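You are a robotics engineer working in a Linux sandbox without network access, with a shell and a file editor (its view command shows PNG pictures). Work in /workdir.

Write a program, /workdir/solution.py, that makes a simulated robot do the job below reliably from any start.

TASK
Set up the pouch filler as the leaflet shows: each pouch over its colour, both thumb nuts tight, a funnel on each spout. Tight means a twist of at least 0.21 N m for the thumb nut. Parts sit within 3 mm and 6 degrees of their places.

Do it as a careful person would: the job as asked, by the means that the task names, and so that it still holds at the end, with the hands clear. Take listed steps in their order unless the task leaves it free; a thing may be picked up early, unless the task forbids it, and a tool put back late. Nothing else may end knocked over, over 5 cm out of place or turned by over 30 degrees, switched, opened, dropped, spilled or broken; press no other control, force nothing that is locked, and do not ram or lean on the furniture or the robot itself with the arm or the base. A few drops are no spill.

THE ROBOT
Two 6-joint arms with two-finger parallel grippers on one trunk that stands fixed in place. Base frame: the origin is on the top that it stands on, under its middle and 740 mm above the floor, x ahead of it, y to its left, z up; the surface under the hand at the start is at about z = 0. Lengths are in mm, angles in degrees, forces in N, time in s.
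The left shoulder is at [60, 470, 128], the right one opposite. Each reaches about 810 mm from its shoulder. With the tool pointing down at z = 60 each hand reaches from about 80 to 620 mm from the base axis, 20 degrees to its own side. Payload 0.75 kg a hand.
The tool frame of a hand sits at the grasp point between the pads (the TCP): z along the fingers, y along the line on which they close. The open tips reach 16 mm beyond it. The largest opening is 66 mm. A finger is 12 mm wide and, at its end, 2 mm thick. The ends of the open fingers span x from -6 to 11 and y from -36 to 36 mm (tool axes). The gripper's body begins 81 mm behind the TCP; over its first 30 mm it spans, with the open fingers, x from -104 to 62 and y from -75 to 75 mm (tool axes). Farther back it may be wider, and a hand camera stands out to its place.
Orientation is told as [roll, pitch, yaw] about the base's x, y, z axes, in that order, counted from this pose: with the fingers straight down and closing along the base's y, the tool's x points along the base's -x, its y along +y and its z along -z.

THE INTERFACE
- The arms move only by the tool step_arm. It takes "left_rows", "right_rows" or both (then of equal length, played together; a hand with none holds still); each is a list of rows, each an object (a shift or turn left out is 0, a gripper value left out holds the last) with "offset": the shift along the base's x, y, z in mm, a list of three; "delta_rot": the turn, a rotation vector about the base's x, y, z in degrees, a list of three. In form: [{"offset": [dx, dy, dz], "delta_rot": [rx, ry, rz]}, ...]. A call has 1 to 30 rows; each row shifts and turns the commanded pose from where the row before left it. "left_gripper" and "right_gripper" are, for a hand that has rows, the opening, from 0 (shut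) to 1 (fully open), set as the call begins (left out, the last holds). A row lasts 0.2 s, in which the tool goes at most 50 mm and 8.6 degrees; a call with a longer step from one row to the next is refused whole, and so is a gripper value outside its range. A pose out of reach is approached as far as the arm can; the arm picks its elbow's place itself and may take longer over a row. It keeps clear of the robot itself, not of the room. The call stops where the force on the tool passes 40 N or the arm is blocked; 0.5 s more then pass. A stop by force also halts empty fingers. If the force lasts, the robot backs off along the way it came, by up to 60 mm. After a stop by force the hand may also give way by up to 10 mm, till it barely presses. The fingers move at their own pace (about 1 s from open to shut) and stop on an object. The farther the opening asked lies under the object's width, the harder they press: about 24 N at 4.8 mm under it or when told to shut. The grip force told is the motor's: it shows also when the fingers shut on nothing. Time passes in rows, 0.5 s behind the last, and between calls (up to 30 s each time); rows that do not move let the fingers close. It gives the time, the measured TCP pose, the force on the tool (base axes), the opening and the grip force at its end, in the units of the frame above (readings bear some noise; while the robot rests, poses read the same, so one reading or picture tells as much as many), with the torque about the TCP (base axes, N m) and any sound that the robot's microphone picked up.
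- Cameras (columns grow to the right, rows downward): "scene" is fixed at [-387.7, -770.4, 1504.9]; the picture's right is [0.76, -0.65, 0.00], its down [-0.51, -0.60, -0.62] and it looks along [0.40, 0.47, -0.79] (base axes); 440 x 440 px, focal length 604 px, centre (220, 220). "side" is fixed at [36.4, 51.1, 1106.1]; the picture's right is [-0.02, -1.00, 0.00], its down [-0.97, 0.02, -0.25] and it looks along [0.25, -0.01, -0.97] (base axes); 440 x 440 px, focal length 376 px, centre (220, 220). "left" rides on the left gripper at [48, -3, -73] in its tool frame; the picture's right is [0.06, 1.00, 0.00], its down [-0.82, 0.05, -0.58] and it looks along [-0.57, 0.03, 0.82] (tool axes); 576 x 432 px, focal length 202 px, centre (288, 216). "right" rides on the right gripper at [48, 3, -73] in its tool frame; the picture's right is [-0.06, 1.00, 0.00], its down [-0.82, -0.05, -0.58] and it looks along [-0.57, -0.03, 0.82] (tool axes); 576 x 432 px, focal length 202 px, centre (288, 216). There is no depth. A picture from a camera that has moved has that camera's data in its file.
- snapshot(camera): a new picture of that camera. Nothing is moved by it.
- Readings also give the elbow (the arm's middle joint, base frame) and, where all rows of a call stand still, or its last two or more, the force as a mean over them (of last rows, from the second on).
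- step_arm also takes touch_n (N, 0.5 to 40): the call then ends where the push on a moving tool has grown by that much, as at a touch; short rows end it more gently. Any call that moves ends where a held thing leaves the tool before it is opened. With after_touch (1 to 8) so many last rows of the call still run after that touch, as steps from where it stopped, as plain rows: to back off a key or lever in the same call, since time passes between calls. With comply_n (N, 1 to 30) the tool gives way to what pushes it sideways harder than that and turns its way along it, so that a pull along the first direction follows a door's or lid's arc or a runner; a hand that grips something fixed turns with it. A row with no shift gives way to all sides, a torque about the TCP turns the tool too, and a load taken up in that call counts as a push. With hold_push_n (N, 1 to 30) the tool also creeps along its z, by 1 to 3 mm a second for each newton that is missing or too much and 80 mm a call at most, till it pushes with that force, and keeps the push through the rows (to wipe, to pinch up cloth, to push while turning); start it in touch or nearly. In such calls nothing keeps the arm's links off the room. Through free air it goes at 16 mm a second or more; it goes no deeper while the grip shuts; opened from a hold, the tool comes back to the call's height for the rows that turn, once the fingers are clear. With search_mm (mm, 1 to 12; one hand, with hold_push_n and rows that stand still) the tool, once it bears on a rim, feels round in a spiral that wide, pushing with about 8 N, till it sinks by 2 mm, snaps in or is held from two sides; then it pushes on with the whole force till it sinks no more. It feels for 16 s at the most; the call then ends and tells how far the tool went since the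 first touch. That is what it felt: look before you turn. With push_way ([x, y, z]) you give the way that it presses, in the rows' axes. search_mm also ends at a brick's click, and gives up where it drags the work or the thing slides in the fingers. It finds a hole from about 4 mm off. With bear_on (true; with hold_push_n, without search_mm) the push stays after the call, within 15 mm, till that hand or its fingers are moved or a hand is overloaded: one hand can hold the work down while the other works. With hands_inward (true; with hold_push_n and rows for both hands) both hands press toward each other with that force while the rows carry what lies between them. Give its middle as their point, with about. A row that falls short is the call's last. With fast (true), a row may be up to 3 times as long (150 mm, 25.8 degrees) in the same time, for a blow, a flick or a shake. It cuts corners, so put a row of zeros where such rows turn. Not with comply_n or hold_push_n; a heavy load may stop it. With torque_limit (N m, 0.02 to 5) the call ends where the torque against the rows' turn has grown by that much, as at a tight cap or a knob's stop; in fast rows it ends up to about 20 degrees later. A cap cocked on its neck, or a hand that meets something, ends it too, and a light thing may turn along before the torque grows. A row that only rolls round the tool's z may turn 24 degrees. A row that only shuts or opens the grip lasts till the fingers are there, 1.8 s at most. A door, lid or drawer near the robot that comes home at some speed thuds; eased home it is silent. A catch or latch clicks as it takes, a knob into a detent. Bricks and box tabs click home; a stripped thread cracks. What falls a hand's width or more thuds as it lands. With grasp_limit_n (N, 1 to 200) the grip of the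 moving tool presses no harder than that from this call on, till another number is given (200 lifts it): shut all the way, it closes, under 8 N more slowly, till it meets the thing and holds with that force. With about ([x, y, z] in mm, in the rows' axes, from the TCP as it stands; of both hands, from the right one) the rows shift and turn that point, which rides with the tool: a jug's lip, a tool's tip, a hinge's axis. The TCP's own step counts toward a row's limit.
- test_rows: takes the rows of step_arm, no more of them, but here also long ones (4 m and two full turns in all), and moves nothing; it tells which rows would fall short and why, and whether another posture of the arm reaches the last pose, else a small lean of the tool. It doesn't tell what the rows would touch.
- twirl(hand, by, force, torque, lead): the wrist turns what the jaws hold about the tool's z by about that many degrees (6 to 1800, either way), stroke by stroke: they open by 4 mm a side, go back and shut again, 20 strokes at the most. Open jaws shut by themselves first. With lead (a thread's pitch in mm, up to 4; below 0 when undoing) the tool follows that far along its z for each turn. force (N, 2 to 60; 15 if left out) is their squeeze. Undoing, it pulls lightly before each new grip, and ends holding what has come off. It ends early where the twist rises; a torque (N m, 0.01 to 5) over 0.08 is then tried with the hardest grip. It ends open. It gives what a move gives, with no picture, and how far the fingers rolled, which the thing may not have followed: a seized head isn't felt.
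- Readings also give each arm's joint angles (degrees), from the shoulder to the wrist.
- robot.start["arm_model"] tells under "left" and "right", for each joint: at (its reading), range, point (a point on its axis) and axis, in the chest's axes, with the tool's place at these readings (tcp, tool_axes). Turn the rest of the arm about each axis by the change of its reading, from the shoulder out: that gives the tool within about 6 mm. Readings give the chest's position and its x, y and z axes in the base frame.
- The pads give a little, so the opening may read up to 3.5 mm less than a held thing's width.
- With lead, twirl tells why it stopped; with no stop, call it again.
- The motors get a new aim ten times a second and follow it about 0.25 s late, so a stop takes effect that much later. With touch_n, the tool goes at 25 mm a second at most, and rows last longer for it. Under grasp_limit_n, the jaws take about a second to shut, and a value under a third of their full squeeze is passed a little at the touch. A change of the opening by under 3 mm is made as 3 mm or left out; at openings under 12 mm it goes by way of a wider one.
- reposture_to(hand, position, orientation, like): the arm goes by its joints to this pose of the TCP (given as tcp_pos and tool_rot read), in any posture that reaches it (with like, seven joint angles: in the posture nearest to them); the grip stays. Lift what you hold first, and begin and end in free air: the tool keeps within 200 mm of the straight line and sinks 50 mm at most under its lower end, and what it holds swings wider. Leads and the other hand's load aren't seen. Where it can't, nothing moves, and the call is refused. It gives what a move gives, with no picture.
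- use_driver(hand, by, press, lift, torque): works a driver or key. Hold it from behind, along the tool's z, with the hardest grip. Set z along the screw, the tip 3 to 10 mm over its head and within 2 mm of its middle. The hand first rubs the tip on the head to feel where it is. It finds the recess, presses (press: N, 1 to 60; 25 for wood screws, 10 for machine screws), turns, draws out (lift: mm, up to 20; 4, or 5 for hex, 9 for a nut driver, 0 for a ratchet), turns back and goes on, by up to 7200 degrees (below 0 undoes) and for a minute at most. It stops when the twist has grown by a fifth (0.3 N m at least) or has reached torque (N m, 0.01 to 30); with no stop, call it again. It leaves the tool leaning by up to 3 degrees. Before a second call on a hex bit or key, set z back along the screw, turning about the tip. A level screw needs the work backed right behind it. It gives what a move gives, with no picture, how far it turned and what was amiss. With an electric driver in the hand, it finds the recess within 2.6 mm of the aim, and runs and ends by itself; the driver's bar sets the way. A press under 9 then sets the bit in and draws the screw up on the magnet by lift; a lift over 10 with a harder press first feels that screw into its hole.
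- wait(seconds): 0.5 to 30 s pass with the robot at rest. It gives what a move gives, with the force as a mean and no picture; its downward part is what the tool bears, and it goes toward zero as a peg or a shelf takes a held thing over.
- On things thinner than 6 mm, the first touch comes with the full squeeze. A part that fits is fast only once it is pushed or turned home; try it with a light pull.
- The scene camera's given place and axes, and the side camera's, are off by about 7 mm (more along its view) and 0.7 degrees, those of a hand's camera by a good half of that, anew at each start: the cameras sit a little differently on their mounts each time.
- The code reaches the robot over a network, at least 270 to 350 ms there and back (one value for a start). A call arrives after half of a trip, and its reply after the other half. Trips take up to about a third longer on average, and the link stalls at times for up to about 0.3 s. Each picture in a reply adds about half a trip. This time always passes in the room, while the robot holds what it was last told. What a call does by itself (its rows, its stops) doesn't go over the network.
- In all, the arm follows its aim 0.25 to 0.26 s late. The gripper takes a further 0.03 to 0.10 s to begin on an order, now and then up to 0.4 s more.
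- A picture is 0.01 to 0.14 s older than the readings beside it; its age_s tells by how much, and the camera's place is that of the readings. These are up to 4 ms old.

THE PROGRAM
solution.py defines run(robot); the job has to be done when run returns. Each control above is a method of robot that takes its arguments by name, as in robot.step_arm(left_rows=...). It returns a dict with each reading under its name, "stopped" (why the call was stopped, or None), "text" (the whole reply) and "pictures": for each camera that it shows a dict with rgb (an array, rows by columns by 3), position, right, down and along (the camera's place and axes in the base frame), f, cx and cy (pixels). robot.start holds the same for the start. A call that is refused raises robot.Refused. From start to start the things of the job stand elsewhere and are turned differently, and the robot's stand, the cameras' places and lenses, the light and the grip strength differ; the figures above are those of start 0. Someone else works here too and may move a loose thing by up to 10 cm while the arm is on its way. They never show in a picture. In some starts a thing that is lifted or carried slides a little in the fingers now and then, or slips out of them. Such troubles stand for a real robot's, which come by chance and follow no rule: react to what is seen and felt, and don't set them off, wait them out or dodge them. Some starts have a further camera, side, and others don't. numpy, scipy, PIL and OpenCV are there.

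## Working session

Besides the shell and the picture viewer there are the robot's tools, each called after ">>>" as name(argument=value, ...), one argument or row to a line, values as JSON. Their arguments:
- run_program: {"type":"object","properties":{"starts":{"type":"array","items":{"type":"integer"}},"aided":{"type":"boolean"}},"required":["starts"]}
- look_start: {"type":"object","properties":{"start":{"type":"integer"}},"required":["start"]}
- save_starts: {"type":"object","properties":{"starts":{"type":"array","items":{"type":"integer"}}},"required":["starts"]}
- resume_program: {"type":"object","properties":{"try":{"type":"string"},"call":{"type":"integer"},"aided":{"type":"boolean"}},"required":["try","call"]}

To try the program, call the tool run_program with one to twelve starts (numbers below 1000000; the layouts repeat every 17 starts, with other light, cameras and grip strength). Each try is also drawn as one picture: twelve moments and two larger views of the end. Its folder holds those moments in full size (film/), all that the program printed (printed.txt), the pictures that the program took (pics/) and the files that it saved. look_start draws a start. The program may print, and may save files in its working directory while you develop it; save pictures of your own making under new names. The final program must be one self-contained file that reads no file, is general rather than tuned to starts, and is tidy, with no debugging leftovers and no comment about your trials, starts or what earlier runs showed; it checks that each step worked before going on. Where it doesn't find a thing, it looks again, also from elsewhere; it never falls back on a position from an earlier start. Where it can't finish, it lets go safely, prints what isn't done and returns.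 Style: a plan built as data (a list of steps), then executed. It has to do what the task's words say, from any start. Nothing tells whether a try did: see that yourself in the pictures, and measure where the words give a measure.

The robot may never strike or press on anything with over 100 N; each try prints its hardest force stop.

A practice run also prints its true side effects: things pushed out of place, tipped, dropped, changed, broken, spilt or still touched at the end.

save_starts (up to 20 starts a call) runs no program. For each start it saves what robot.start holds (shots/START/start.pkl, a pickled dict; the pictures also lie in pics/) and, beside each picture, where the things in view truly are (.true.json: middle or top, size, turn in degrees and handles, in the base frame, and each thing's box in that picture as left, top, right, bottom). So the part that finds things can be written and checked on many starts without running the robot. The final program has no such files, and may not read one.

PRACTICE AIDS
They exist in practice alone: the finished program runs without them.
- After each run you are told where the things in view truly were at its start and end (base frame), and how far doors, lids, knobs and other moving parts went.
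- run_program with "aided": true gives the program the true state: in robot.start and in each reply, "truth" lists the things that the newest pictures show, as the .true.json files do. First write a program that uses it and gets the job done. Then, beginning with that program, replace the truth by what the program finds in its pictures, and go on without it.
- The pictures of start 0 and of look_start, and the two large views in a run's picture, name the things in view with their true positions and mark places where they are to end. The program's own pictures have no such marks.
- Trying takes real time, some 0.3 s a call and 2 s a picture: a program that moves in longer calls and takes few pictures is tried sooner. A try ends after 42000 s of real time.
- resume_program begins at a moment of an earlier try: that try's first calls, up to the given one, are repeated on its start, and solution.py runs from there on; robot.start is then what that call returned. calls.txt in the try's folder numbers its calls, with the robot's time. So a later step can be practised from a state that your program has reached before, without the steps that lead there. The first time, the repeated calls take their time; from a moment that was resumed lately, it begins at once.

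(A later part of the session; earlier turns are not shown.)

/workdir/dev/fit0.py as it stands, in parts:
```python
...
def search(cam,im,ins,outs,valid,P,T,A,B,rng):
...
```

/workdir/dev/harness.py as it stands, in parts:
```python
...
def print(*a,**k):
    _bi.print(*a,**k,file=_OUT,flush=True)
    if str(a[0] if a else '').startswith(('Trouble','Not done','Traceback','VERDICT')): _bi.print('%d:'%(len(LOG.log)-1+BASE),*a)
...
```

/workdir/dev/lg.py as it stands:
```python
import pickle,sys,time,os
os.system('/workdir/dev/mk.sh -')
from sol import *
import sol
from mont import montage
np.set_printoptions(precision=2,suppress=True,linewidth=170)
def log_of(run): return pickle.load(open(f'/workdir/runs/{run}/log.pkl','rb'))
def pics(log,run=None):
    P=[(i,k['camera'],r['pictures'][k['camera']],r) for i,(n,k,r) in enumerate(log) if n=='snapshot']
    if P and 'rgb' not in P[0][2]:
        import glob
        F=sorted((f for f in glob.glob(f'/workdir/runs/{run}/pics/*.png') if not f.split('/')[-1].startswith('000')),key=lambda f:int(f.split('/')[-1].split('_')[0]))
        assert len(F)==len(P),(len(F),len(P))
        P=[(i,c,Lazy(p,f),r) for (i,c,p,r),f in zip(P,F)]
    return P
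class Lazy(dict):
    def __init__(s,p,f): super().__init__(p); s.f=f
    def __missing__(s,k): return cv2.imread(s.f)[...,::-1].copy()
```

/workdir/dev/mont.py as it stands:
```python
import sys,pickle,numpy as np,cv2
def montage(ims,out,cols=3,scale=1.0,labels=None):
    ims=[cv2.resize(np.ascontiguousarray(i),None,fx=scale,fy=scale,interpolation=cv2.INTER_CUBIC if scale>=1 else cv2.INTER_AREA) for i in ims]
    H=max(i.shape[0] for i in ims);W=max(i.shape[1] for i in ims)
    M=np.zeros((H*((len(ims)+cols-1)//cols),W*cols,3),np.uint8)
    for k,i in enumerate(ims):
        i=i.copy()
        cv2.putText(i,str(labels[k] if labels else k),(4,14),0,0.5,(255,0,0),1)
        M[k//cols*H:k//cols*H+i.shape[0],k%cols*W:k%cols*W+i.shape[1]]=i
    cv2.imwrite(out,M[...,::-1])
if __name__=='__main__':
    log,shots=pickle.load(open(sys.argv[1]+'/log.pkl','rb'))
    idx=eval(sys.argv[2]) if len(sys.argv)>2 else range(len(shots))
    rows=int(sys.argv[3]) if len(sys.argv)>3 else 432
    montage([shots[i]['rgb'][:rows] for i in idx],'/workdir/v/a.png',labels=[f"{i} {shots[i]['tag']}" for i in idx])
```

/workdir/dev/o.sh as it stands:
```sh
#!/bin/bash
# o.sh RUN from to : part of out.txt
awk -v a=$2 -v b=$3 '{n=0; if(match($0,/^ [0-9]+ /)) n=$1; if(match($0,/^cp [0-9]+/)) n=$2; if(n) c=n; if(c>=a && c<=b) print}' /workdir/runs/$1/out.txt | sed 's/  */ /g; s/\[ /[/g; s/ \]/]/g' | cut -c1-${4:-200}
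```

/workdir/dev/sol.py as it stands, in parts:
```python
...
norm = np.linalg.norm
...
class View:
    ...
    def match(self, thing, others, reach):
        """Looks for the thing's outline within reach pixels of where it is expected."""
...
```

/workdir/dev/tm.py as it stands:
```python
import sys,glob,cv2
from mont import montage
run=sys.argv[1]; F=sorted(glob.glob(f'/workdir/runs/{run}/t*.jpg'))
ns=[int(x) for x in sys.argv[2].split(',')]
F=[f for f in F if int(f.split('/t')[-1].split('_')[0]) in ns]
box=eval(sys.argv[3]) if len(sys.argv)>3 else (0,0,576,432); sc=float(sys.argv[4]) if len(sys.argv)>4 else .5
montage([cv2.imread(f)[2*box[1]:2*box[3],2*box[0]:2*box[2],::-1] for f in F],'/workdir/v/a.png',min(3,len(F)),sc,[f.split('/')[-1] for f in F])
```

View /workdir/v/a.png

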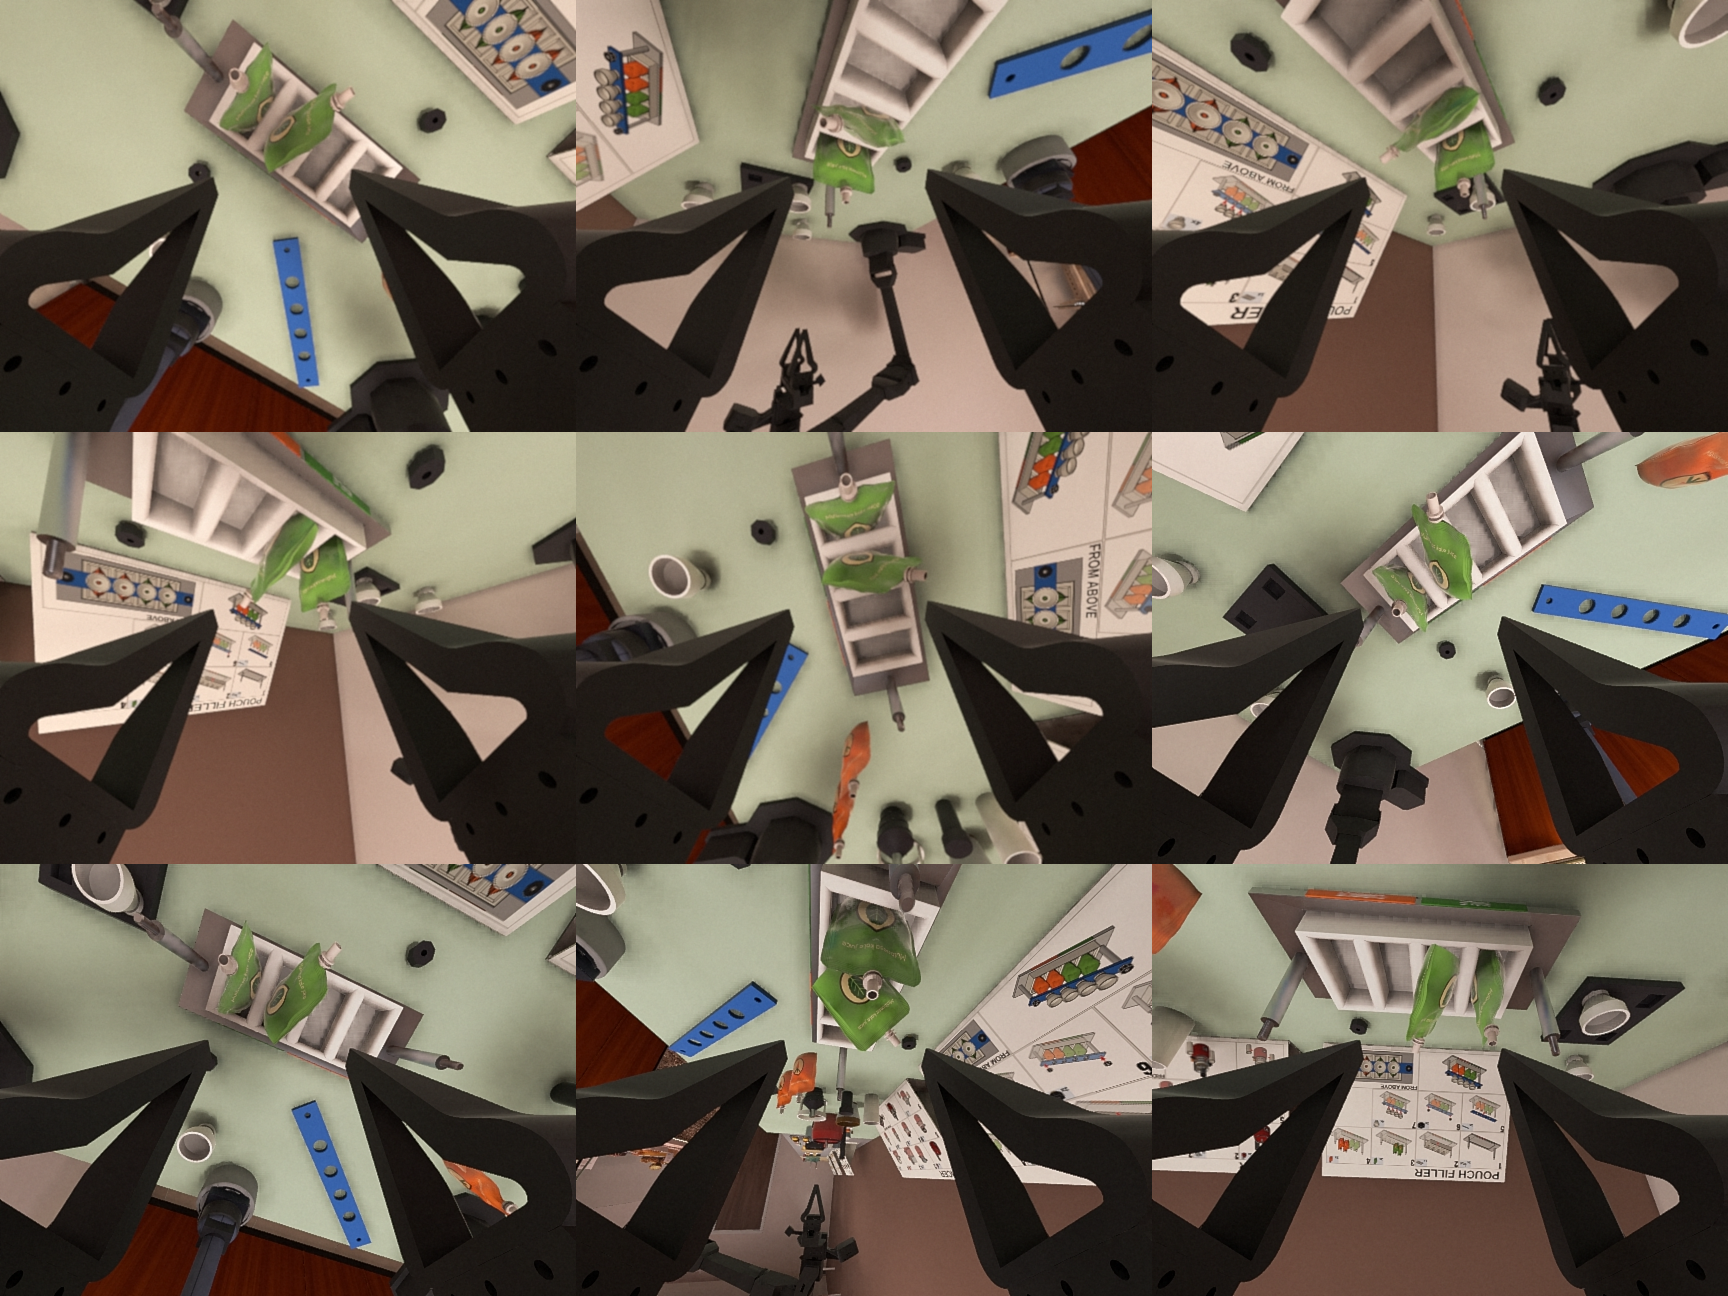

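View /workdir/v/b.png

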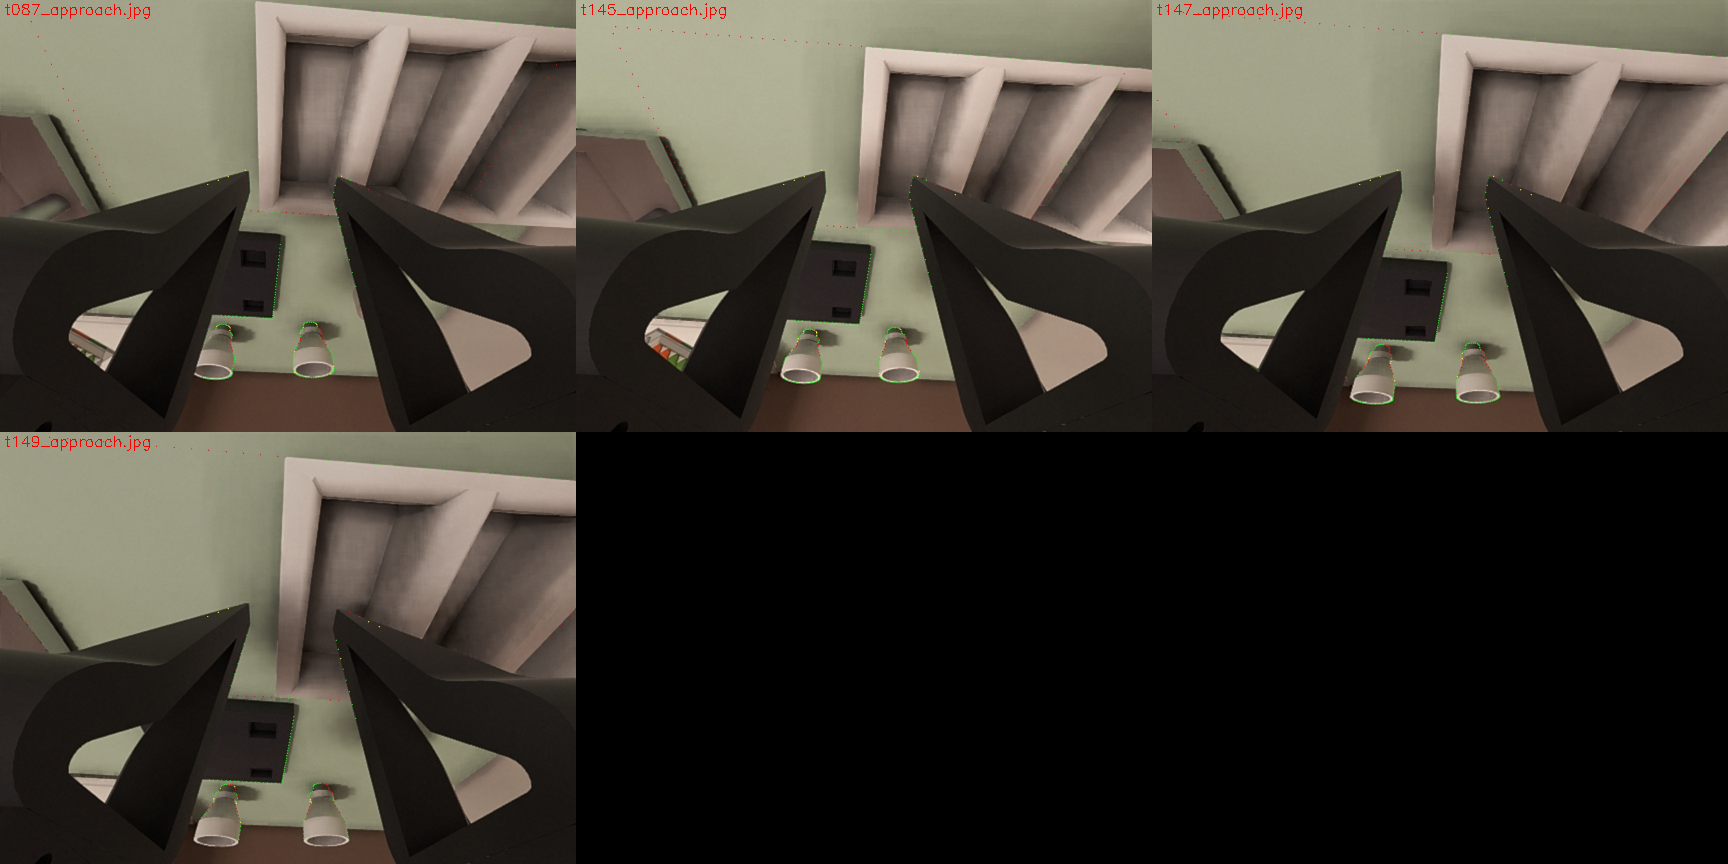

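```bash
cd /workdir/runs; python - <<'E'
import re,glob,collections,numpy as np
D=collections.defaultdict(list)
for f in sorted(glob.glob('01[4-9]*/out.txt')):
    for l in open(f):
        m=re.match(r' *(?:cp \d+ )? *(\d+) (approach|pick|put_down|seat|measure) (.*)',l)
        if not m: continue
        for n,s,z,e in re.findall(r'(\w+) s([\d.]+)/(\d+) e\[([^\]]*)\]',m.group(3)):
            e=np.array(e.split(),float)
            if np.linalg.norm(e)<9: D[m.group(2),n].append((float(s),int(z)))
for k in sorted(D):
    a=np.array(D[k]); print(k,len(a),'share',np.sort(a[:,0])[:6],np.median(a[:,0]),'size',a[:,1].min(),np.median(a[:,1]))
E
grep -h "survey" 01[4-9]*/out.txt | awk '{print $2, $NF}' | sort | uniq -c | awk '{printf "%s %s; ", $2,$3}'
```

```text
('approach', 'bridge') 33 share [0.89 0.94 0.95 0.95 0.96 0.96] 0.97 size 84.0 99.0
('approach', 'carrot') 63 share [0.64 0.68 0.7  0.71 0.71 0.71] 0.79 size 24.0 72.0
('approach', 'funnel') 39 share [0.54 0.6  0.6  0.71 0.71 0.78] 0.9 size 15.0 54.0
('approach', 'kale') 60 share [0.68 0.73 0.75 0.76 0.76 0.76] 0.87 size 26.0 72.5
('approach', 'nut') 75 share [0.61 0.61 0.66 0.67 0.67 0.68] 0.93 size 26.0 28.0
('approach', 'rack') 24 share [0.73 0.84 0.86 0.88 0.89 0.9 ] 0.97 size 25.0 66.5
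('measure', 'bridge') 7 share [0.9  0.91 0.91 0.92 0.95 0.98] 0.92 size 47.0 64.0
('measure', 'carrot') 7 share [0.17 0.56 0.7  0.74 0.83 0.86] 0.74 size 22.0 30.0
('measure', 'funnel') 8 share [0.92 0.92 0.94 0.94 0.95 0.96] 0.945 size 12.0 20.0
('measure', 'kale') 8 share [0.55 0.83 0.88 0.88 0.9  0.9 ] 0.89 size 21.0 35.0
('measure', 'nut') 8 share [0.85 0.86 0.91 0.91 0.97 0.97] 0.94 size 25.0 27.0
('measure', 'rack') 11 share [0.74 0.84 0.9  0.92 0.92 0.93] 0.93 size 35.0 43.0
('measure', 'stand') 19 share [0.65 0.74 0.77 0.8  0.86 0.86] 0.94 size 13.0 49.0
('pick', 'bridge') 9 share [0.8  0.83 0.83 0.84 0.87 0.93] 0.87 size 73.0 92.0
('pick', 'carrot') 19 share [0.49 0.5  0.52 0.53 0.59 0.59] 0.68 size 39.0 56.0
('pick', 'funnel') 13 share [0.43 0.56 0.61 0.69 0.72 0.79] 0.8 size 5.0 52.0
('pick', 'kale') 19 share [0.38 0.43 0.45 0.45 0.52 0.6 ] 0.69 size 39.0 72.0
('pick', 'nut') 18 share [0.81 0.88 0.88 0.88 0.94 0.94] 0.94 size 15.0 16.0
('pick', 'rack') 8 share [0.12 0.78 0.87 0.92 0.92 0.94] 0.92 size 7.0 36.5
('put_down', 'bridge') 10 share [0.86 0.88 0.94 0.96 0.97 0.97] 0.97 size 73.0 100.5
('put_down', 'carrot') 4 share [0.64 0.7  0.7  0.72] 0.7 size 46.0 58.0
('put_down', 'funnel') 2 share [0.63 0.81] 0.72 size 63.0 64.0
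('put_down', 'nut') 21 share [0.74 0.77 0.77 0.77 0.77 0.81] 0.94 size 15.0 18.0
('seat', 'bridge') 21 share [0.81 0.83 0.89 0.89 0.91 0.92] 0.93 size 21.0 41.0
('seat', 'carrot') 44 share [0.47 0.49 0.51 0.54 0.57 0.58] 0.665 size 2.0 49.0
('seat', 'funnel') 24 share [0.48 0.51 0.62 0.73 0.75 0.85] 0.895 size 17.0 26.5
('seat', 'kale') 39 share [0.39 0.4  0.48 0.52 0.52 0.52] 0.67 size 29.0 58.0
('seat', 'nut') 15 share [0.81 0.82 0.88 0.88 0.88 0.88] 0.94 size 7.0 16.0
('seat', 'rack') 41 share [0.44 0.44 0.45 0.5  0.53 0.58] 0.84 size 5.0 35.0
('seat', 'stand') 95 share [0. 0. 0. 0. 0. 0.] 0.87 size 0.0 45.0
1469 0.58/99; carrot 0.46/79; carrot 0.46/80; carrot 0.56/569; carrot 0.57/116; funnel 0.51/198; funnel 0.53/109; funnel 0.57/132; funnel 0.57/251; funnel 0.57/252; funnel 0.57/257; funnel 0.59/274; funnel 0.59/275; funnel 0.60/227; funnel 0.60/256; kale 0.51/137; kale 0.51/139; kale 0.57/204; kale 0.57/248; kale 0.59/251; kale 0.59/262; kale 0.60/120; nut 0.00/165; nut 0.55/138; rack 0.44/398; rack 0.48/417; 
```

```bash
cd /workdir/dev; ./o.sh 019_start22 505 640 200 | head -40; grep -h gripped ../runs/01[6-9]*/out.txt | sed 's/  */ /g; s/\[ /[/g' | awk '{printf "%s %s %s %s | ", $2,$3,$4,$5}'
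```

```text
 508 approach carrot s0.72/71 e[1.3 -2.1 0.2] y-0.8 t0.0/0 slip [0.1 -0.5 1.1 -0.1 -0.2 -0.2]
 511 approach carrot s0.71/81 e[1.2 -1.5 0.4] y-0.9 t0.0/0 slip [0.2 0.4 1.1 -0.1 -0.2 -0.1]
 514 approach carrot s0.71/81 e[1.1 -1.6 0.6] y-0.7 t0.0/0 slip [0.2 0.2 1.1 -0.1 -0.2 -0.2]
 gripped 11.5 [-1.6 -1.1 -1.3] 8.3
 follow carrot 0.49>0.74 kept
 523 pick carrot s0.49/68 e[3.1 -1.9 0.3] y0.6 t0.0/1 slip [0.2 0.3 -0.1 0.1 -0.1 0.]
 follow carrot 0.23>0.61 [3.2 -0.3 -0.3 -0.5 -1.7 3.]
 528 seat stand s0.62/51 e[0. 0. -0.5] y0.1 t0.1/0 carrot s0.62/49 e[0.2 1.8 -0.7] y1.7 t1.4/0 slip [-0.8 0.3 -0.7 0.1 -0.1 -0.1]
 follow carrot 0.60>0.76 [-2.9 0.5 0.7 1.1 -7.2 -1.7]
 530 seat rack s0.91/43 e[-0.9 0. 0.5] y0.1 t0.1/0 carrot s0.78/46 e[0.2 4.8 -0.6] y0.2 t7.7/1 slip [-0.1 -0.1 -0.9 0.1 -0. -0.1]
 over [0.4 0.1 41.7] z28 [-0.5 0.7 33.] end [-0.5 0.7 33. 0.8 -0.5 -0.4]
 537 seat stand s0.84/55 e[0. 0. -0.5] y0.1 t0.1/0 carrot s0.74/46 e[-0.3 5.8 -1.1] y-0.6 t0.1/9 slip [-0.6 0.8 -0.9 0.1 -0.1 -0.]
 540 seat stand s0.55/55 e[0. 0. -0.5] y0.1 t0.1/0 carrot s0.77/46 e[-0.1 6.3 -0.8] y-0.1 t0.3/9 slip [-0.7 1.1 -0.7 -0. -0.1 -0.]
 over [-0.2 -0.6 41.4] z20 [-1.4 3.1 32.1] end [-1.4 3.1 32.1 1.5 -0.6 0.1]
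 follow carrot 0.59>0.72 kept
 549 seat stand s0.87/54 e[0. 0. -0.5] y0.1 t0.1/0 carrot s0.59/46 e[-2. 5.5 -1.3] y-1.0 t0.3/9 slip [-0.2 0.5 -0.9 0.1 -0. -0.]
 follow carrot 0.60>0.70 kept
 552 seat rack s0.96/51 e[-0.9 0. 0.5] y0.1 t0.1/0 carrot s0.60/46 e[-1.6 5.4 -1.8] y-0.9 t0.5/10 slip [-0.6 1. -1.2 -0. -0.1 -0.1]
 over [0.1 -0.2 41.8] z20 [0.4 4.4 29.2] end [0.4 4.4 29.2 1.5 -0.8 0.6]
Trouble in seating the carrot at -28 mm along the stand: the carrot did not go into its seat
 567 put_down carrot s0.70/46 e[-1. 5.5 -2.6] y0.2 t0.5/9 slip [-0.5 1.4 0. -0.2 -0.3 0.]
 follow carrot 0.22>0.68 [-10.4 -6.1 -1.2 0.4 -1.2 -0.7]
 577 put_down carrot s0.70/73 e[0.3 0.5 -2.] y-1.3 t1.3/0 slip [-0.2 1.3 -0.6 -0.1 -0.1 -0.]
 survey funnel [83. 116. 27.] 0.57/132
 survey kale [356. 96. 72.] 0.59/262
scene bri[184 -184] sta[353 10] hol[447 303] car[491 -173] car[344 -233] nut[152 44] fun[467 388] fun[617 356] fun[624 256] fun[83 116] nut[308 -313] gauge [1.8 0.3]
cp 628 STEP carrot right 0.1 [344. -231.] [353. -17.] lean 9>10 tilt 1>0
 631 approach carrot s0.72/72 e[-0.4 -0.4 -1.] y-0.9 t0.8/0 slip [-0.4 1. 0. -0.1 -0.2 0.]
 633 approach carrot s0.72/76 e[-0.3 0. -1.5] y-0.6 t0.8/0 slip [-0.3 1.1 -0.3 -0.1 -0.2 0.]
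 636 approach carrot s0.71/70 e[-0.1 0.2 -1.6] y-0.1 t0.8/0 slip [-0.2 1.2 -0.4 -0.1 -0.2 -0.]
 gripped 11.5 [0.1 -0.8 -1.1] 8.1
Trouble in seating the carrot at -28 mm along the stand: INJECTED drop of carrot at [344. -233. 33.]
 survey funnel [84. 116. 27.] 0.51/198
 survey kale [356. 96. 72.] 0.57/248
scene bri[184 -184] sta[353 10] hol[447 303] car[491 -173] nut[152 44] fun[467 388] fun[617 356] fun[625 256] fun[84 116] nut[308 -313] car[357 -221] gauge [1.7 0.4]
43.5 [-0.2 0.1 -1. | 27.9 [0.7 -0.3 -1.1] | 16.6 [-0.1 0.1 -0.9] | 11.3 [-0.5 0.1 1.3] | 11.3 [1.1 -1. -1. | 11.5 [-0.3 -0.6 -2.5] | 11.3 [-0.9 -0. -1. | 11.3 [0.2 -0.7 -1.2] | 11.3 [0.2 0.3 -0.4] | 27.8 [0.3 -0.2 -1.1] | 27.8 [-1. -1.3 -1.9] | 16.5 [0.4 -0.2 -0.4] | 11.3 [0.3 0.2 -0.5] | 11.6 [2.3 0.6 0.6] | 11.6 [-1.3 1.6 -0.7] | 11.6 [-0.5 0. -2.1] | 11.6 [0.7 -0.8 -0.9] | 11.3 [-0.5 0.2 -1.5] | 11.9 [-0.2 2.6 0.3] | 11.3 [-0.2 -0.8 -3.7] | 11.3 [-0.4 -0.1 -1.7] | 11.6 [-0.3 -1.5 -2.8] | 11.6 [1.4 2. 1.5] | 43.5 [-0.1 -0.6 -1.3] | 27.5 [0.6 0.4 -0.7] | 27.5 [-0.2 0.4 -0.5] | 27.8 [-0. 0.3 -1.5] | 27.5 [1.4 1.2 3. | 50.5 [-1.3 1. -0.5] | 51.3 [-0.9 -0. -0.5] | 51.0 [-0.9 1. -1.4] | 51.3 [-0.8 -0.1 0.5] | 43.5 [-0.4 0.3 -0.4] | 27.6 [0.8 -0.5 0.1] | 16.6 [-0.8 -0.3 -1.2] | 11.7 [-0.9 -0.3 -0.5] | 11.7 [-0.3 -0.6 -2.4] | 11.7 [-0.2 -0.3 -1.1] | 11.5 [-0.5 -1.9 -1.8] | 11.7 [-1.6 -0.5 -1.7] | 43.7 [0.4 -0.5 -0.7] | 27.9 [-0.4 -0.2 -2.4] | 16.7 [-0.5 0. 0.9] | 16.7 [-0.2 -1.2 -1.5] | 10.8 [-1.1 0.7 0.1] | 10.8 [0.1 -0.5 -0.8] | 10.8 [1.2 -0.7 -1.2] | 10.8 [-1.7 -2.3 -0.4] | 10.8 [0.2 0.8 -2.6] | 10.8 [0. 0.8 -0.8] | 43.7 [0.6 -0.2 -0.8] | 43.7 [-0.2 -0.6 -1.1] | 43.7 [-0. 0.9 -0.3] | 27.9 [1.2 -0.7 -0. | 27.9 [-0.3 -0.3 -1.7] | 50.2 [1.9 0.1 -0.1] | 49.9 [-1.3 1.5 0.5] | 51.5 [1.5 0.8 1.9] | 49.9 [0.1 0.1 -0.6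] | 50.5 [-0.6 -0.7 -2. | 27.7 [0.9 2. 3.9] | 27.7 [-0.5 0.2 -2. | 43.4 [-0.2 0.1 -0.9] | 16.5 [0.3 0. -0.3] | 10.9 [-0.9 0.2 0.3] | 11.5 [-0.4 0.3 -2.3] | 11.5 [1.4 1.1 -1.7] | 11.2 [-0.7 -0.8 -2.4] | 11.5 [-1.6 -1.1 -1.3] | 11.5 [0.1 -0.8 -1.1] | 11.5 [1.8 0.4 -0.3] | 11.5 [-0.5 1.3 0.3] | 11.2 [-0.5 -0.4 -3.5] | 43.4 [0.1 0.4 0.3] | 43.4 [0.4 -0.1 0.3] | 27.7 [-0.5 0.8 -0.2] | 27.7 [0. 0. -0.6] | 27.7 [-0.3 -1. -0.5] | 51.0 [-0.2 0.5 -1.3] | 50.7 [0.8 -0. -1.8] | 51.0 [-0.2 0.5 -0. | 51.0 [-0. 0.7 -0.6] | 27.7 [-0.4 -0.3 -2.7] | 43.5 [-0.2 -0. -0.3] | 27.8 [0.5 -0.1 1.3] | 27.8 [1.8 0.5 0. | 16.6 [0.1 0.5 0.1] | 16.6 [-0.8 -1.2 -3. | 10.8 [0.8 1.1 1.6] | 10.8 [1.1 -1.2 4.6] | 
```

```bash
cd /workdir/dev; python tm.py 019_start22 523,528,530,537,549,567 "(130,0,450,300)" 0.9; cat inhand.py; grep -h -A1 "follow \(kale\|carrot\).*\[" ../runs/01[7-9]*/out.txt | sed 's/  */ /g; s/\[ /[/g' | cut -c1-170 | grep -v '^--'
```

```text
from lg import *
run=sys.argv[1]; name=sys.argv[2]; L=log_of(run); prev=None
import pickle,glob
D=pickle.load(open(sorted(glob.glob(f'/workdir/runs/{run}/cp*.pkl'))[0],'rb'))
class R: start=L[0][2]
A={h:Arm(R,h) for h in('left','right')}
for d in D['arms']: A[d['hand']].error=d['error']
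for i,(n,k,r) in enumerate(L):
    if n!='step_arm' or not isinstance(r,dict): continue
    h='left' if 'left_rows' in k else 'right'; a=A[h]; a.note(r); T=a.true_tool(a.joints)
    c=[t for t in r.get('truth') or [] if name in t['name'] and norm(t['centre']-T[:3,3])<90]
    if not c or a.opening>float(sys.argv[3]): prev=None; continue
    t=min(c,key=lambda t:norm(t['centre']-T[:3,3])); hy=np.degrees(np.arctan2(T[1,1],T[0,1]))
    if prev is None: print('--')
    prev=1
    print(i,h[0],'w%.1f'%a.opening,'rel',carry(inv(T),np.array([t['centre']])+np.r_[D['gauge']])[0].round(1),'yaw-closing %.1f'%((t['yaw']-hy+90)%180-90),'yaw',t['yaw'],'tilt',t['tilt'],'lean %.0f'%(180-tilt_of(T)),t['centre'])
 follow kale 0.35>0.74 [-1.5 0.5 -1. 0.5 -6.7 -6.2]
 346 seat stand s0.61/51 e[0. 0. -1.3] y-0.8 t0.1/0 kale s0.75/59 e[1.3 -4. 1.4] y-4.1 t7.0/0 slip [-1.2 1. -0.2 -0.1 -0.2 0.1]
 follow kale 0.52>0.75 [-1.6 -0. -3.1 0.6 -3.9 1.4]
 389 pick kale s0.77/41 e[-0.4 -3.1 -4.1] y0.7 t3.8/0 slip [-1.5 1.1 0. 0. -0.2 -0. ]
 follow kale 0.58>0.71 [1. -0.2 -5.7 0.1 -1.8 1.6]
 432 seat rack s0.89/33 e[-1. -1. -0.3] y-0.8 t0.1/0 kale s0.74/60 e[-1.5 2.6 -5.6] y0.7 t0.8/0 slip [-1.4 -0.3 -0.4 -0.1 -0.4 -0.1]
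 follow kale 0.55>0.70 [0.8 0.1 -0.7 0.4 -3.5 0.2]
 475 seat stand s0.87/53 e[0. 0. -1.3] y-0.8 t0.1/0 kale s0.71/67 e[-1. -2.9 -2.1] y-1.2 t4.4/0 slip [-1.6 2. -0. -0.1 -0.3 0.3]
 follow carrot 0.57>0.69 [1. -0.5 -3. 2.3 -2.6 0.8]
 581 seat rack s0.94/43 e[-1. -1. -0.3] y-0.9 t0.1/0 carrot s0.71/47 e[-2.7 3.3 -3.6] y0.0 t3.5/0 slip [-1.2 0.1 -0.9 -0. -0.3 -0.2]
 follow carrot 0.52>0.69 [-0.5 -0.1 1.3 -2.4 -5.4 2.2]
 614 pick carrot s0.71/48 e[-1.6 -4.3 1.8] y1.0 t5.5/1 slip [0. 0. 0. 0. 0. 0.]
 follow kale 0.55>0.71 [0.1 0. 2. 0.2 -5.1 1. ]
 322 seat stand s0.94/90 e[0. 0. -0.4] y0.0 t0.1/0 kale s0.72/39 e[-1.1 -2.5 3.4] y0.9 t5.4/0 slip [-0.5 -0.2 -0.3 0. -0. 0. ]
 follow kale 0.48>0.72 [3.7 -0.2 -4.5 0.5 -1.1 1.1]
 448 seat rack s0.89/34 e[-0.9 0. 0.5] y0.1 t0.1/0 kale s0.74/61 e[-1.4 2.6 -4.6] y1.4 t1.1/0 slip [-1.1 0.7 -0.3 -0.1 -0.3 -0. ]
 follow carrot 0.23>0.61 [3.2 -0.3 -0.3 -0.5 -1.7 3. ]
 528 seat stand s0.62/51 e[0. 0. -0.5] y0.1 t0.1/0 carrot s0.62/49 e[0.2 1.8 -0.7] y1.7 t1.4/0 slip [-0.8 0.3 -0.7 0.1 -0.1 -0.1]
 follow carrot 0.60>0.76 [-2.9 0.5 0.7 1.1 -7.2 -1.7]
 530 seat rack s0.91/43 e[-0.9 0. 0.5] y0.1 t0.1/0 carrot s0.78/46 e[0.2 4.8 -0.6] y0.2 t7.7/1 slip [-0.1 -0.1 -0.9 0.1 -0. -0.1]
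 follow carrot 0.22>0.68 [-10.4 -6.1 -1.2 0.4 -1.2 -0.7]
 577 put_down carrot s0.70/73 e[0.3 0.5 -2. ] y-1.3 t1.3/0 slip [-0.2 1.3 -0.6 -0.1 -0.1 -0. ]
 follow carrot 0.59>0.72 [0.3 -0.3 -2.2 2.1 -2.6 -0.4]
 748 seat rack s0.95/39 e[-0.9 0. 0.4] y0.1 t0.1/0 carrot s0.74/51 e[-1.4 2.1 -3.2] y-0.7 t4.2/1 slip [-0. 0. -1.2 0.1 0.1 -0.1]
 follow carrot 0.31>0.67 [3. 0.1 -0.6 -0.7 -1.8 2. ]
 785 pick carrot s0.68/49 e[-0.5 0.7 -0.9] y0.0 t2.2/1 slip [-0.6 0.1 -0.7 0.1 -0.1 -0.1]
 follow carrot 0.55>0.72 [1.3 -0. 0.3 1.1 -2.8 -1.2]
 823 pick carrot s0.73/48 e[-0.1 2.1 1. ] y-2.5 t3.0/0 slip [-1.2 -0.7 0.4 -0.1 0. -0.3]
```

View /workdir/v/a.png

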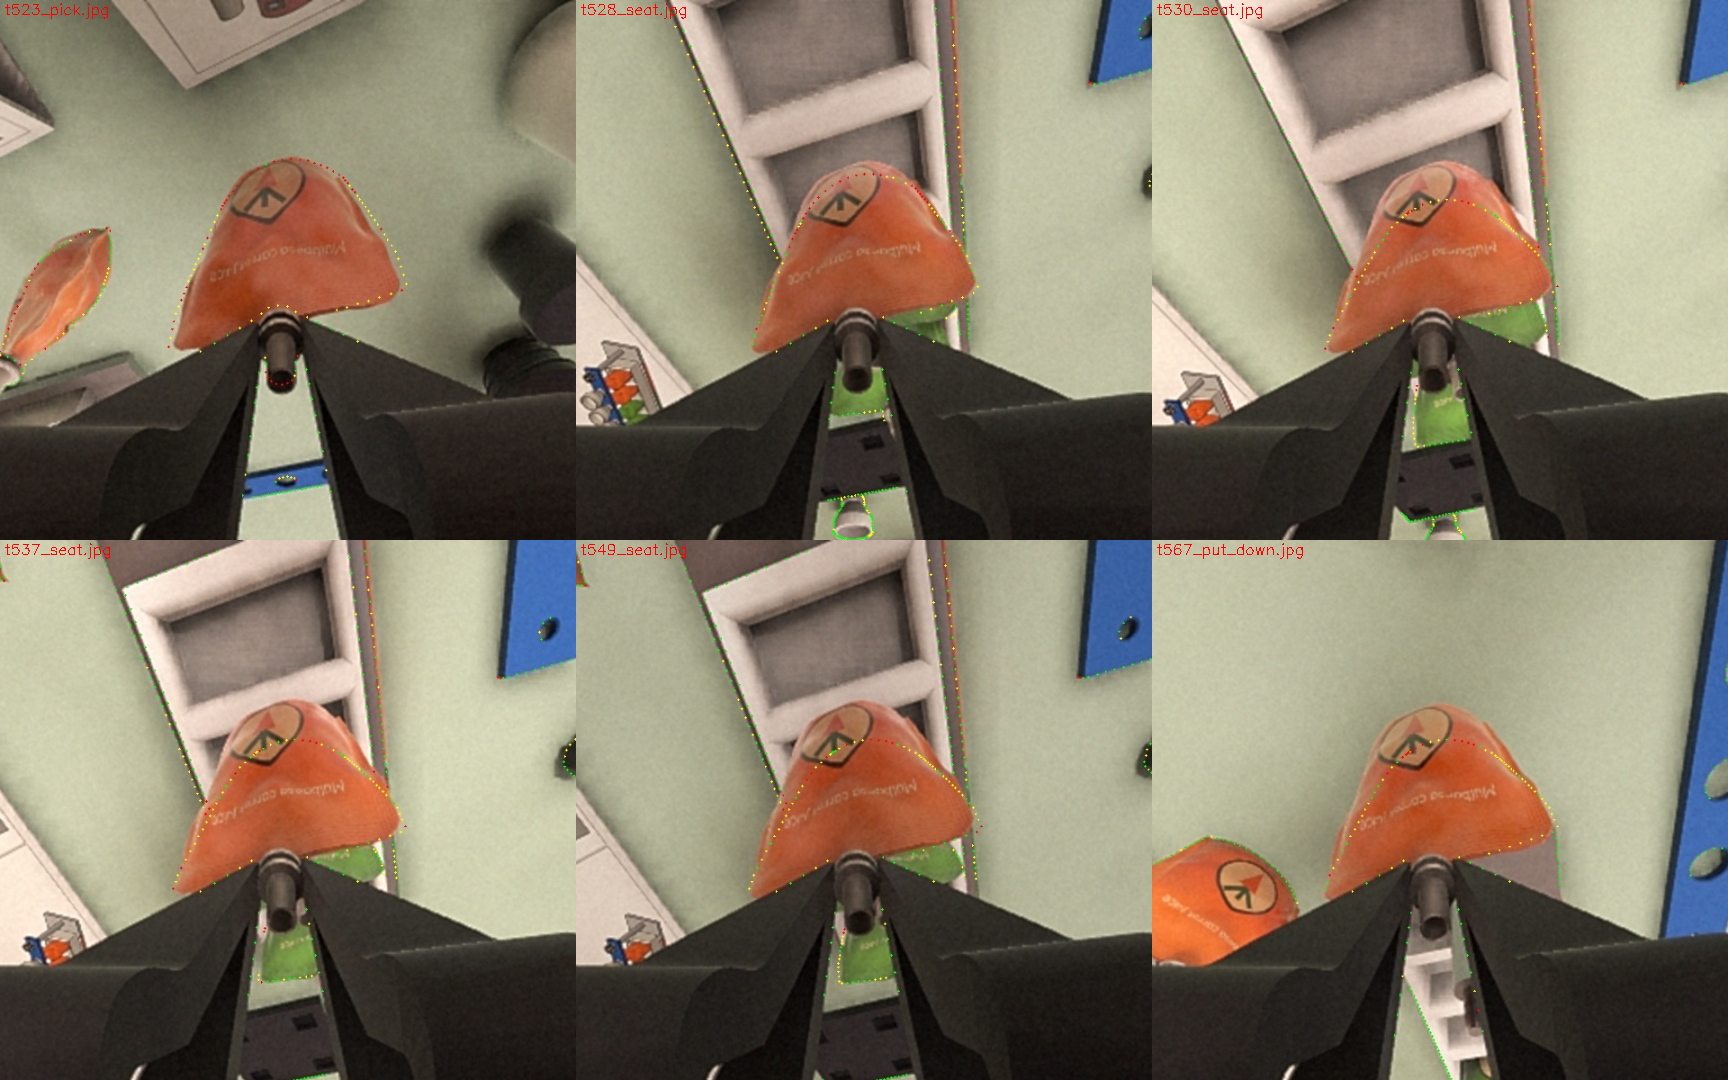

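```bash
cd /workdir/dev; cat calls.py; python calls.py 019_start27 286 300; python calls.py 019_start19 1 1 >/dev/null; grep -n "gripped 27.7 \[0.9 2. *3.9\]\|gripped 27.7 \[0.9 2.  3.9" -B2 ../runs/019_start19/out.txt | cut -c1-100
```

```text
from lg import *
L=log_of(sys.argv[1]); a,b=int(sys.argv[2]),int(sys.argv[3])
for i,(n,k,r) in list(enumerate(L))[a:b]:
    if isinstance(r,str): print(i,n,'REFUSED',r); continue
    h=k.get('hand') or ('left' if 'left_rows' in k else 'right')
    if n=='snapshot': print(i,'snap'); continue
    rows=k.get(h+'_rows',[]); tot=np.sum([x['offset'] for x in rows],0) if rows else ''
    ex={a:b for a,b in r.items() if not a.startswith(('left','right','chest','text','truth','pictures','time')) and b is not None}
    print(i,n[:4],h[0],len(rows),tot,{a:(round(b,2) if isinstance(b,float) else b) for a,b in k.items() if 'rows' not in a and a not in('hand','like','position','orientation') and b is not None} or '','t%.0f'%r['time'],r[h+'_tcp_pos'],r[h+'_force'],'w',r[h+'_gripper_width'],r[h+'_finger_force'],ex or '')
    if len(sys.argv)>4: print('    ',r['text'][:int(sys.argv[4])].replace('\n',' | '))
286 snap
287 step r 5 [  2.56  -3.02 -18.38]  t520 [406.0, -360.0, 127.2] [-0.3, 0.2, 1.2] w 37.7 0.0 
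288 step r 2 [-1.72  2.52 -5.12]  t521 [405.1, -360.0, 122.0] [1.0, 0.0, 0.2] w 37.7 0.0 
289 step r 2 [-0.29  1.36  7.84]  t522 [404.6, -357.6, 123.6] [3.0, 0.1, 0.0] w 37.7 0.0 
290 step r 2 [ 1.9  -1.8  -6.59]  t524 [403.6, -358.1, 121.0] [-2.1, 0.6, 0.3] w 37.7 0.0 
291 step r 2 [ 1.22 -1.21  1.15]  t525 [404.0, -358.6, 120.4] [-1.9, -0.3, 0.0] w 37.7 0.1 
292 step r 2 [ 1.58 -0.16  9.6 ]  t526 [405.0, -359.2, 124.2] [1.5, 0.5, -1.9] w 37.7 0.0 
293 step r 3 [0. 0. 0.] {'grasp_limit_n': 10, 'right_gripper': 0.0} t529 [405.7, -360.0, 126.5] [-1.1, 0.6, 0.0] w 12.9 8.7 
294 step r 3 [0. 0. 0.] {'right_gripper': 0.0} t531 [405.9, -359.9, 126.8] [1.1, 0.0, -0.6] w 10.8 7.9 
295 step r 5 [-1.53  0.34 14.87]  t533 [404.3, -360.3, 138.0] [0.5, 0.2, -2.0] w 10.6 9.5 
296 step r 8 [-0.52  1.19 44.27]  t535 [404.2, -357.9, 181.1] [1.3, 0.0, -1.8] w 10.6 9.3 
297 snap
298 step r 9 [ 70.25  55.12 114.35]  t539 [477.8, -304.5, 302.9] [-2.2, -0.5, -2.8] w 10.6 9.4 
299 step r 18 [-170.79  310.23  -84.12]  t544 [307.9, 4.9, 215.9] [-2.4, -3.5, -1.8] w 10.6 8.9 
```

```bash
cd /workdir/dev; grep -h -A1 "measure.*\(kale\|carrot\) s[0-9./]* e[^s]*slip" ../runs/01[7-9]*/out.txt | sed 's/  */ /g; s/\[ /[/g' | grep -v '^--' | sed 's/.*\(kale\|carrot\) s/\1 s/; s/slip.*//' | paste - - | cut -c1-130; grep -h VERDICT ../runs/01[7-9]*/out.txt
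```

```text
kale s0.90/36 e[-1. 0.1 -1.6] y-2.1 t0.1/0 	 result [-2.2 1.6 -0.1 -0. 0. 0.7]
kale s0.55/34 e[-0.8 0.5 -1.8] y-1.9 t0.1/0 	 result [1. 2. -0.3 -0. 0. -1.1]
kale s0.90/31 e[-1.3 -0.3 -1.5] y-1.8 t0.1/0 	 result [2.2 -0.8 -0.1 -0. 0. -8. ]
carrot s0.74/35 e[-1.4 1.1 -1.1] y-0.9 t0.1/0 	 result [2.1 0.6 0.3 -0. -0. 1. ]
carrot s0.70/28 e[-1.3 0. -1.4] y-0.3 t0.1/0 	 result [-2.1 0.5 0. -0. 0. -1.5]
kale s0.95/57 e[-0.5 -0.8 -0.2] y-0.8 t0.1/0 	 result [-1.9 -0.3 0.4 -0. 0. 5.2]
kale s0.88/31 e[-1.3 -1.4 -0.7] y-1.5 t0.1/0 	 result [-2.7 -1.9 -0.1 0. -0. -0.5]
kale s0.88/36 e[-0.1 0.3 -0.6] y-1.3 t0.1/0 	 result [2.5 0.8 -0. -0. 0. 2.7]
carrot s0.86/35 e[-0.5 -0.3 -0.6] y-0.8 t0.1/0 	 result [2. -1.8 0.1 0. 0. 1.1]
carrot s0.90/35 e[-1.1 -1.3 -0.5] y-0.5 t0.1/0 	 result [2.4 0.2 0.2 0. 0. 0.5]
carrot s0.83/30 e[-0.5 -0.7 -0.9] y-1.5 t0.1/0 	 result [-0.1 -2.2 -0.2 0. -0. 0.4]
kale s0.95/36 e[-0.7 -0. -0.9] y-1.6 t0.0/0 	 result [-0.6 -1.5 -0.1 -0. 0. 0.3]
VERDICT r0.0 b298.1y-46 p1.6y3 f357.2 p0.7y3 f361.9 p21.9y-19t37 f283.4 p1.6y2 f413.5 n235.1 n197.4 cpu 53
 rac 0.81/13 kal 0.84/7 kal 0.54/3 car 0.00/0 car 0.00/0 bri 0.80/7 nut 0.00/0 nut 0.72/7 fun 0.87/17 fun 0.75/15 fun 0.67/5 fun 0.00/0cp 1284 VERDICT r1.0 b1.4 p1.1 f1.1 p2.1y2 f1.8 p1.1 f1.1 p2.1y3 f2.1 n1.0 n1.4 cpu 70
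VERDICT r0.0 b289.1y45 p0.5y2 f384.7 p1.5 f385.9 p7.8t12 f191.8 p115.3y-90 f178.3 n268.3 n260.7 cpu 55
cp 1344 VERDICT r1.0 b0.0 p1.1 f1.1 p0.5y-4 f0.5 p0.4 f0.6 p0.5 f0.5 n0.3 n2.2 cpu 137
cp 1508 VERDICT r1.0 b1.0 p1.6y3 f0.7 p1.6y4 f0.7 p0.7y2 f0.7 p0.7 f0.7 n0.6 n0.4 cpu 141
VERDICT r434.1 b210.5y-13 p295.7y8 f307.4 p293.8y8 f386.2 p280.9y57 f281.9 p211.0y28 f371.9 n289.2 n268.5 cpu 61
VERDICT r0.0 b335.9y-45 p1.5y2 f273.1 p19.6y26t53 f353.6 p310.2y58 f208.8 p187.3y46 f382.0 n185.4 n186.1 cpu 59
```

```bash
cd /workdir/runs; python - <<'E'
import re,glob,collections,numpy as np
D=collections.defaultdict(list)
for f in sorted(glob.glob('01[6-9]*/out.txt')):
    hand=None
    for l in open(f):
        m=re.search(r'(STEP|RELAY) (\w+) (left|right)',l)
        if m: hand=m.group(3)
        m=re.match(r' *(?:cp \d+ )? *(\d+) (approach|measure|put_down) (.*)',l)
        if not m: continue
        for n,s,z,e,y,t in re.findall(r'(kale|carrot) s([\d.]+)/(\d+) e\[([^\]]*)\] y(\S+) t([\d.]+)',m.group(3)):
            if float(t)<2 and abs(float(y))<5: D[m.group(2),n,hand].append([float(y),*np.array(e.split(),float)])
for k in sorted(D):
    a=np.array(D[k]); print(k,len(a),a.mean(0).round(2),a.std(0).round(2))
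E
```

```text
('approach', 'carrot', 'right') 63 [-0.66 -0.34  0.01 -0.51] [0.43 1.04 0.8  0.66]
('approach', 'kale', 'left') 33 [-0.83 -1.04  0.4  -0.92] [0.89 0.79 0.83 0.61]
('approach', 'kale', 'right') 27 [-0.59  0.23 -0.05 -0.23] [0.47 1.32 0.79 0.37]
('measure', 'carrot', 'left') 2 [ 0.3  1.8  0.4 -0.8] [0.9 0.1 0.7 0.3]
('measure', 'carrot', 'right') 5 [-0.8  -0.96 -0.24 -0.9 ] [0.41 0.39 0.8  0.33]
('measure', 'kale', 'left') 5 [-1.64 -0.32  0.24 -1.12] [0.32 0.72 0.17 0.49]
('measure', 'kale', 'right') 3 [-1.37 -1.03 -0.83 -0.8 ] [0.42 0.38 0.45 0.54]
('put_down', 'carrot', 'right') 5 [ 0.04 -3.26  1.94 -1.4 ] [1.48 4.33 1.9  1.08]
```

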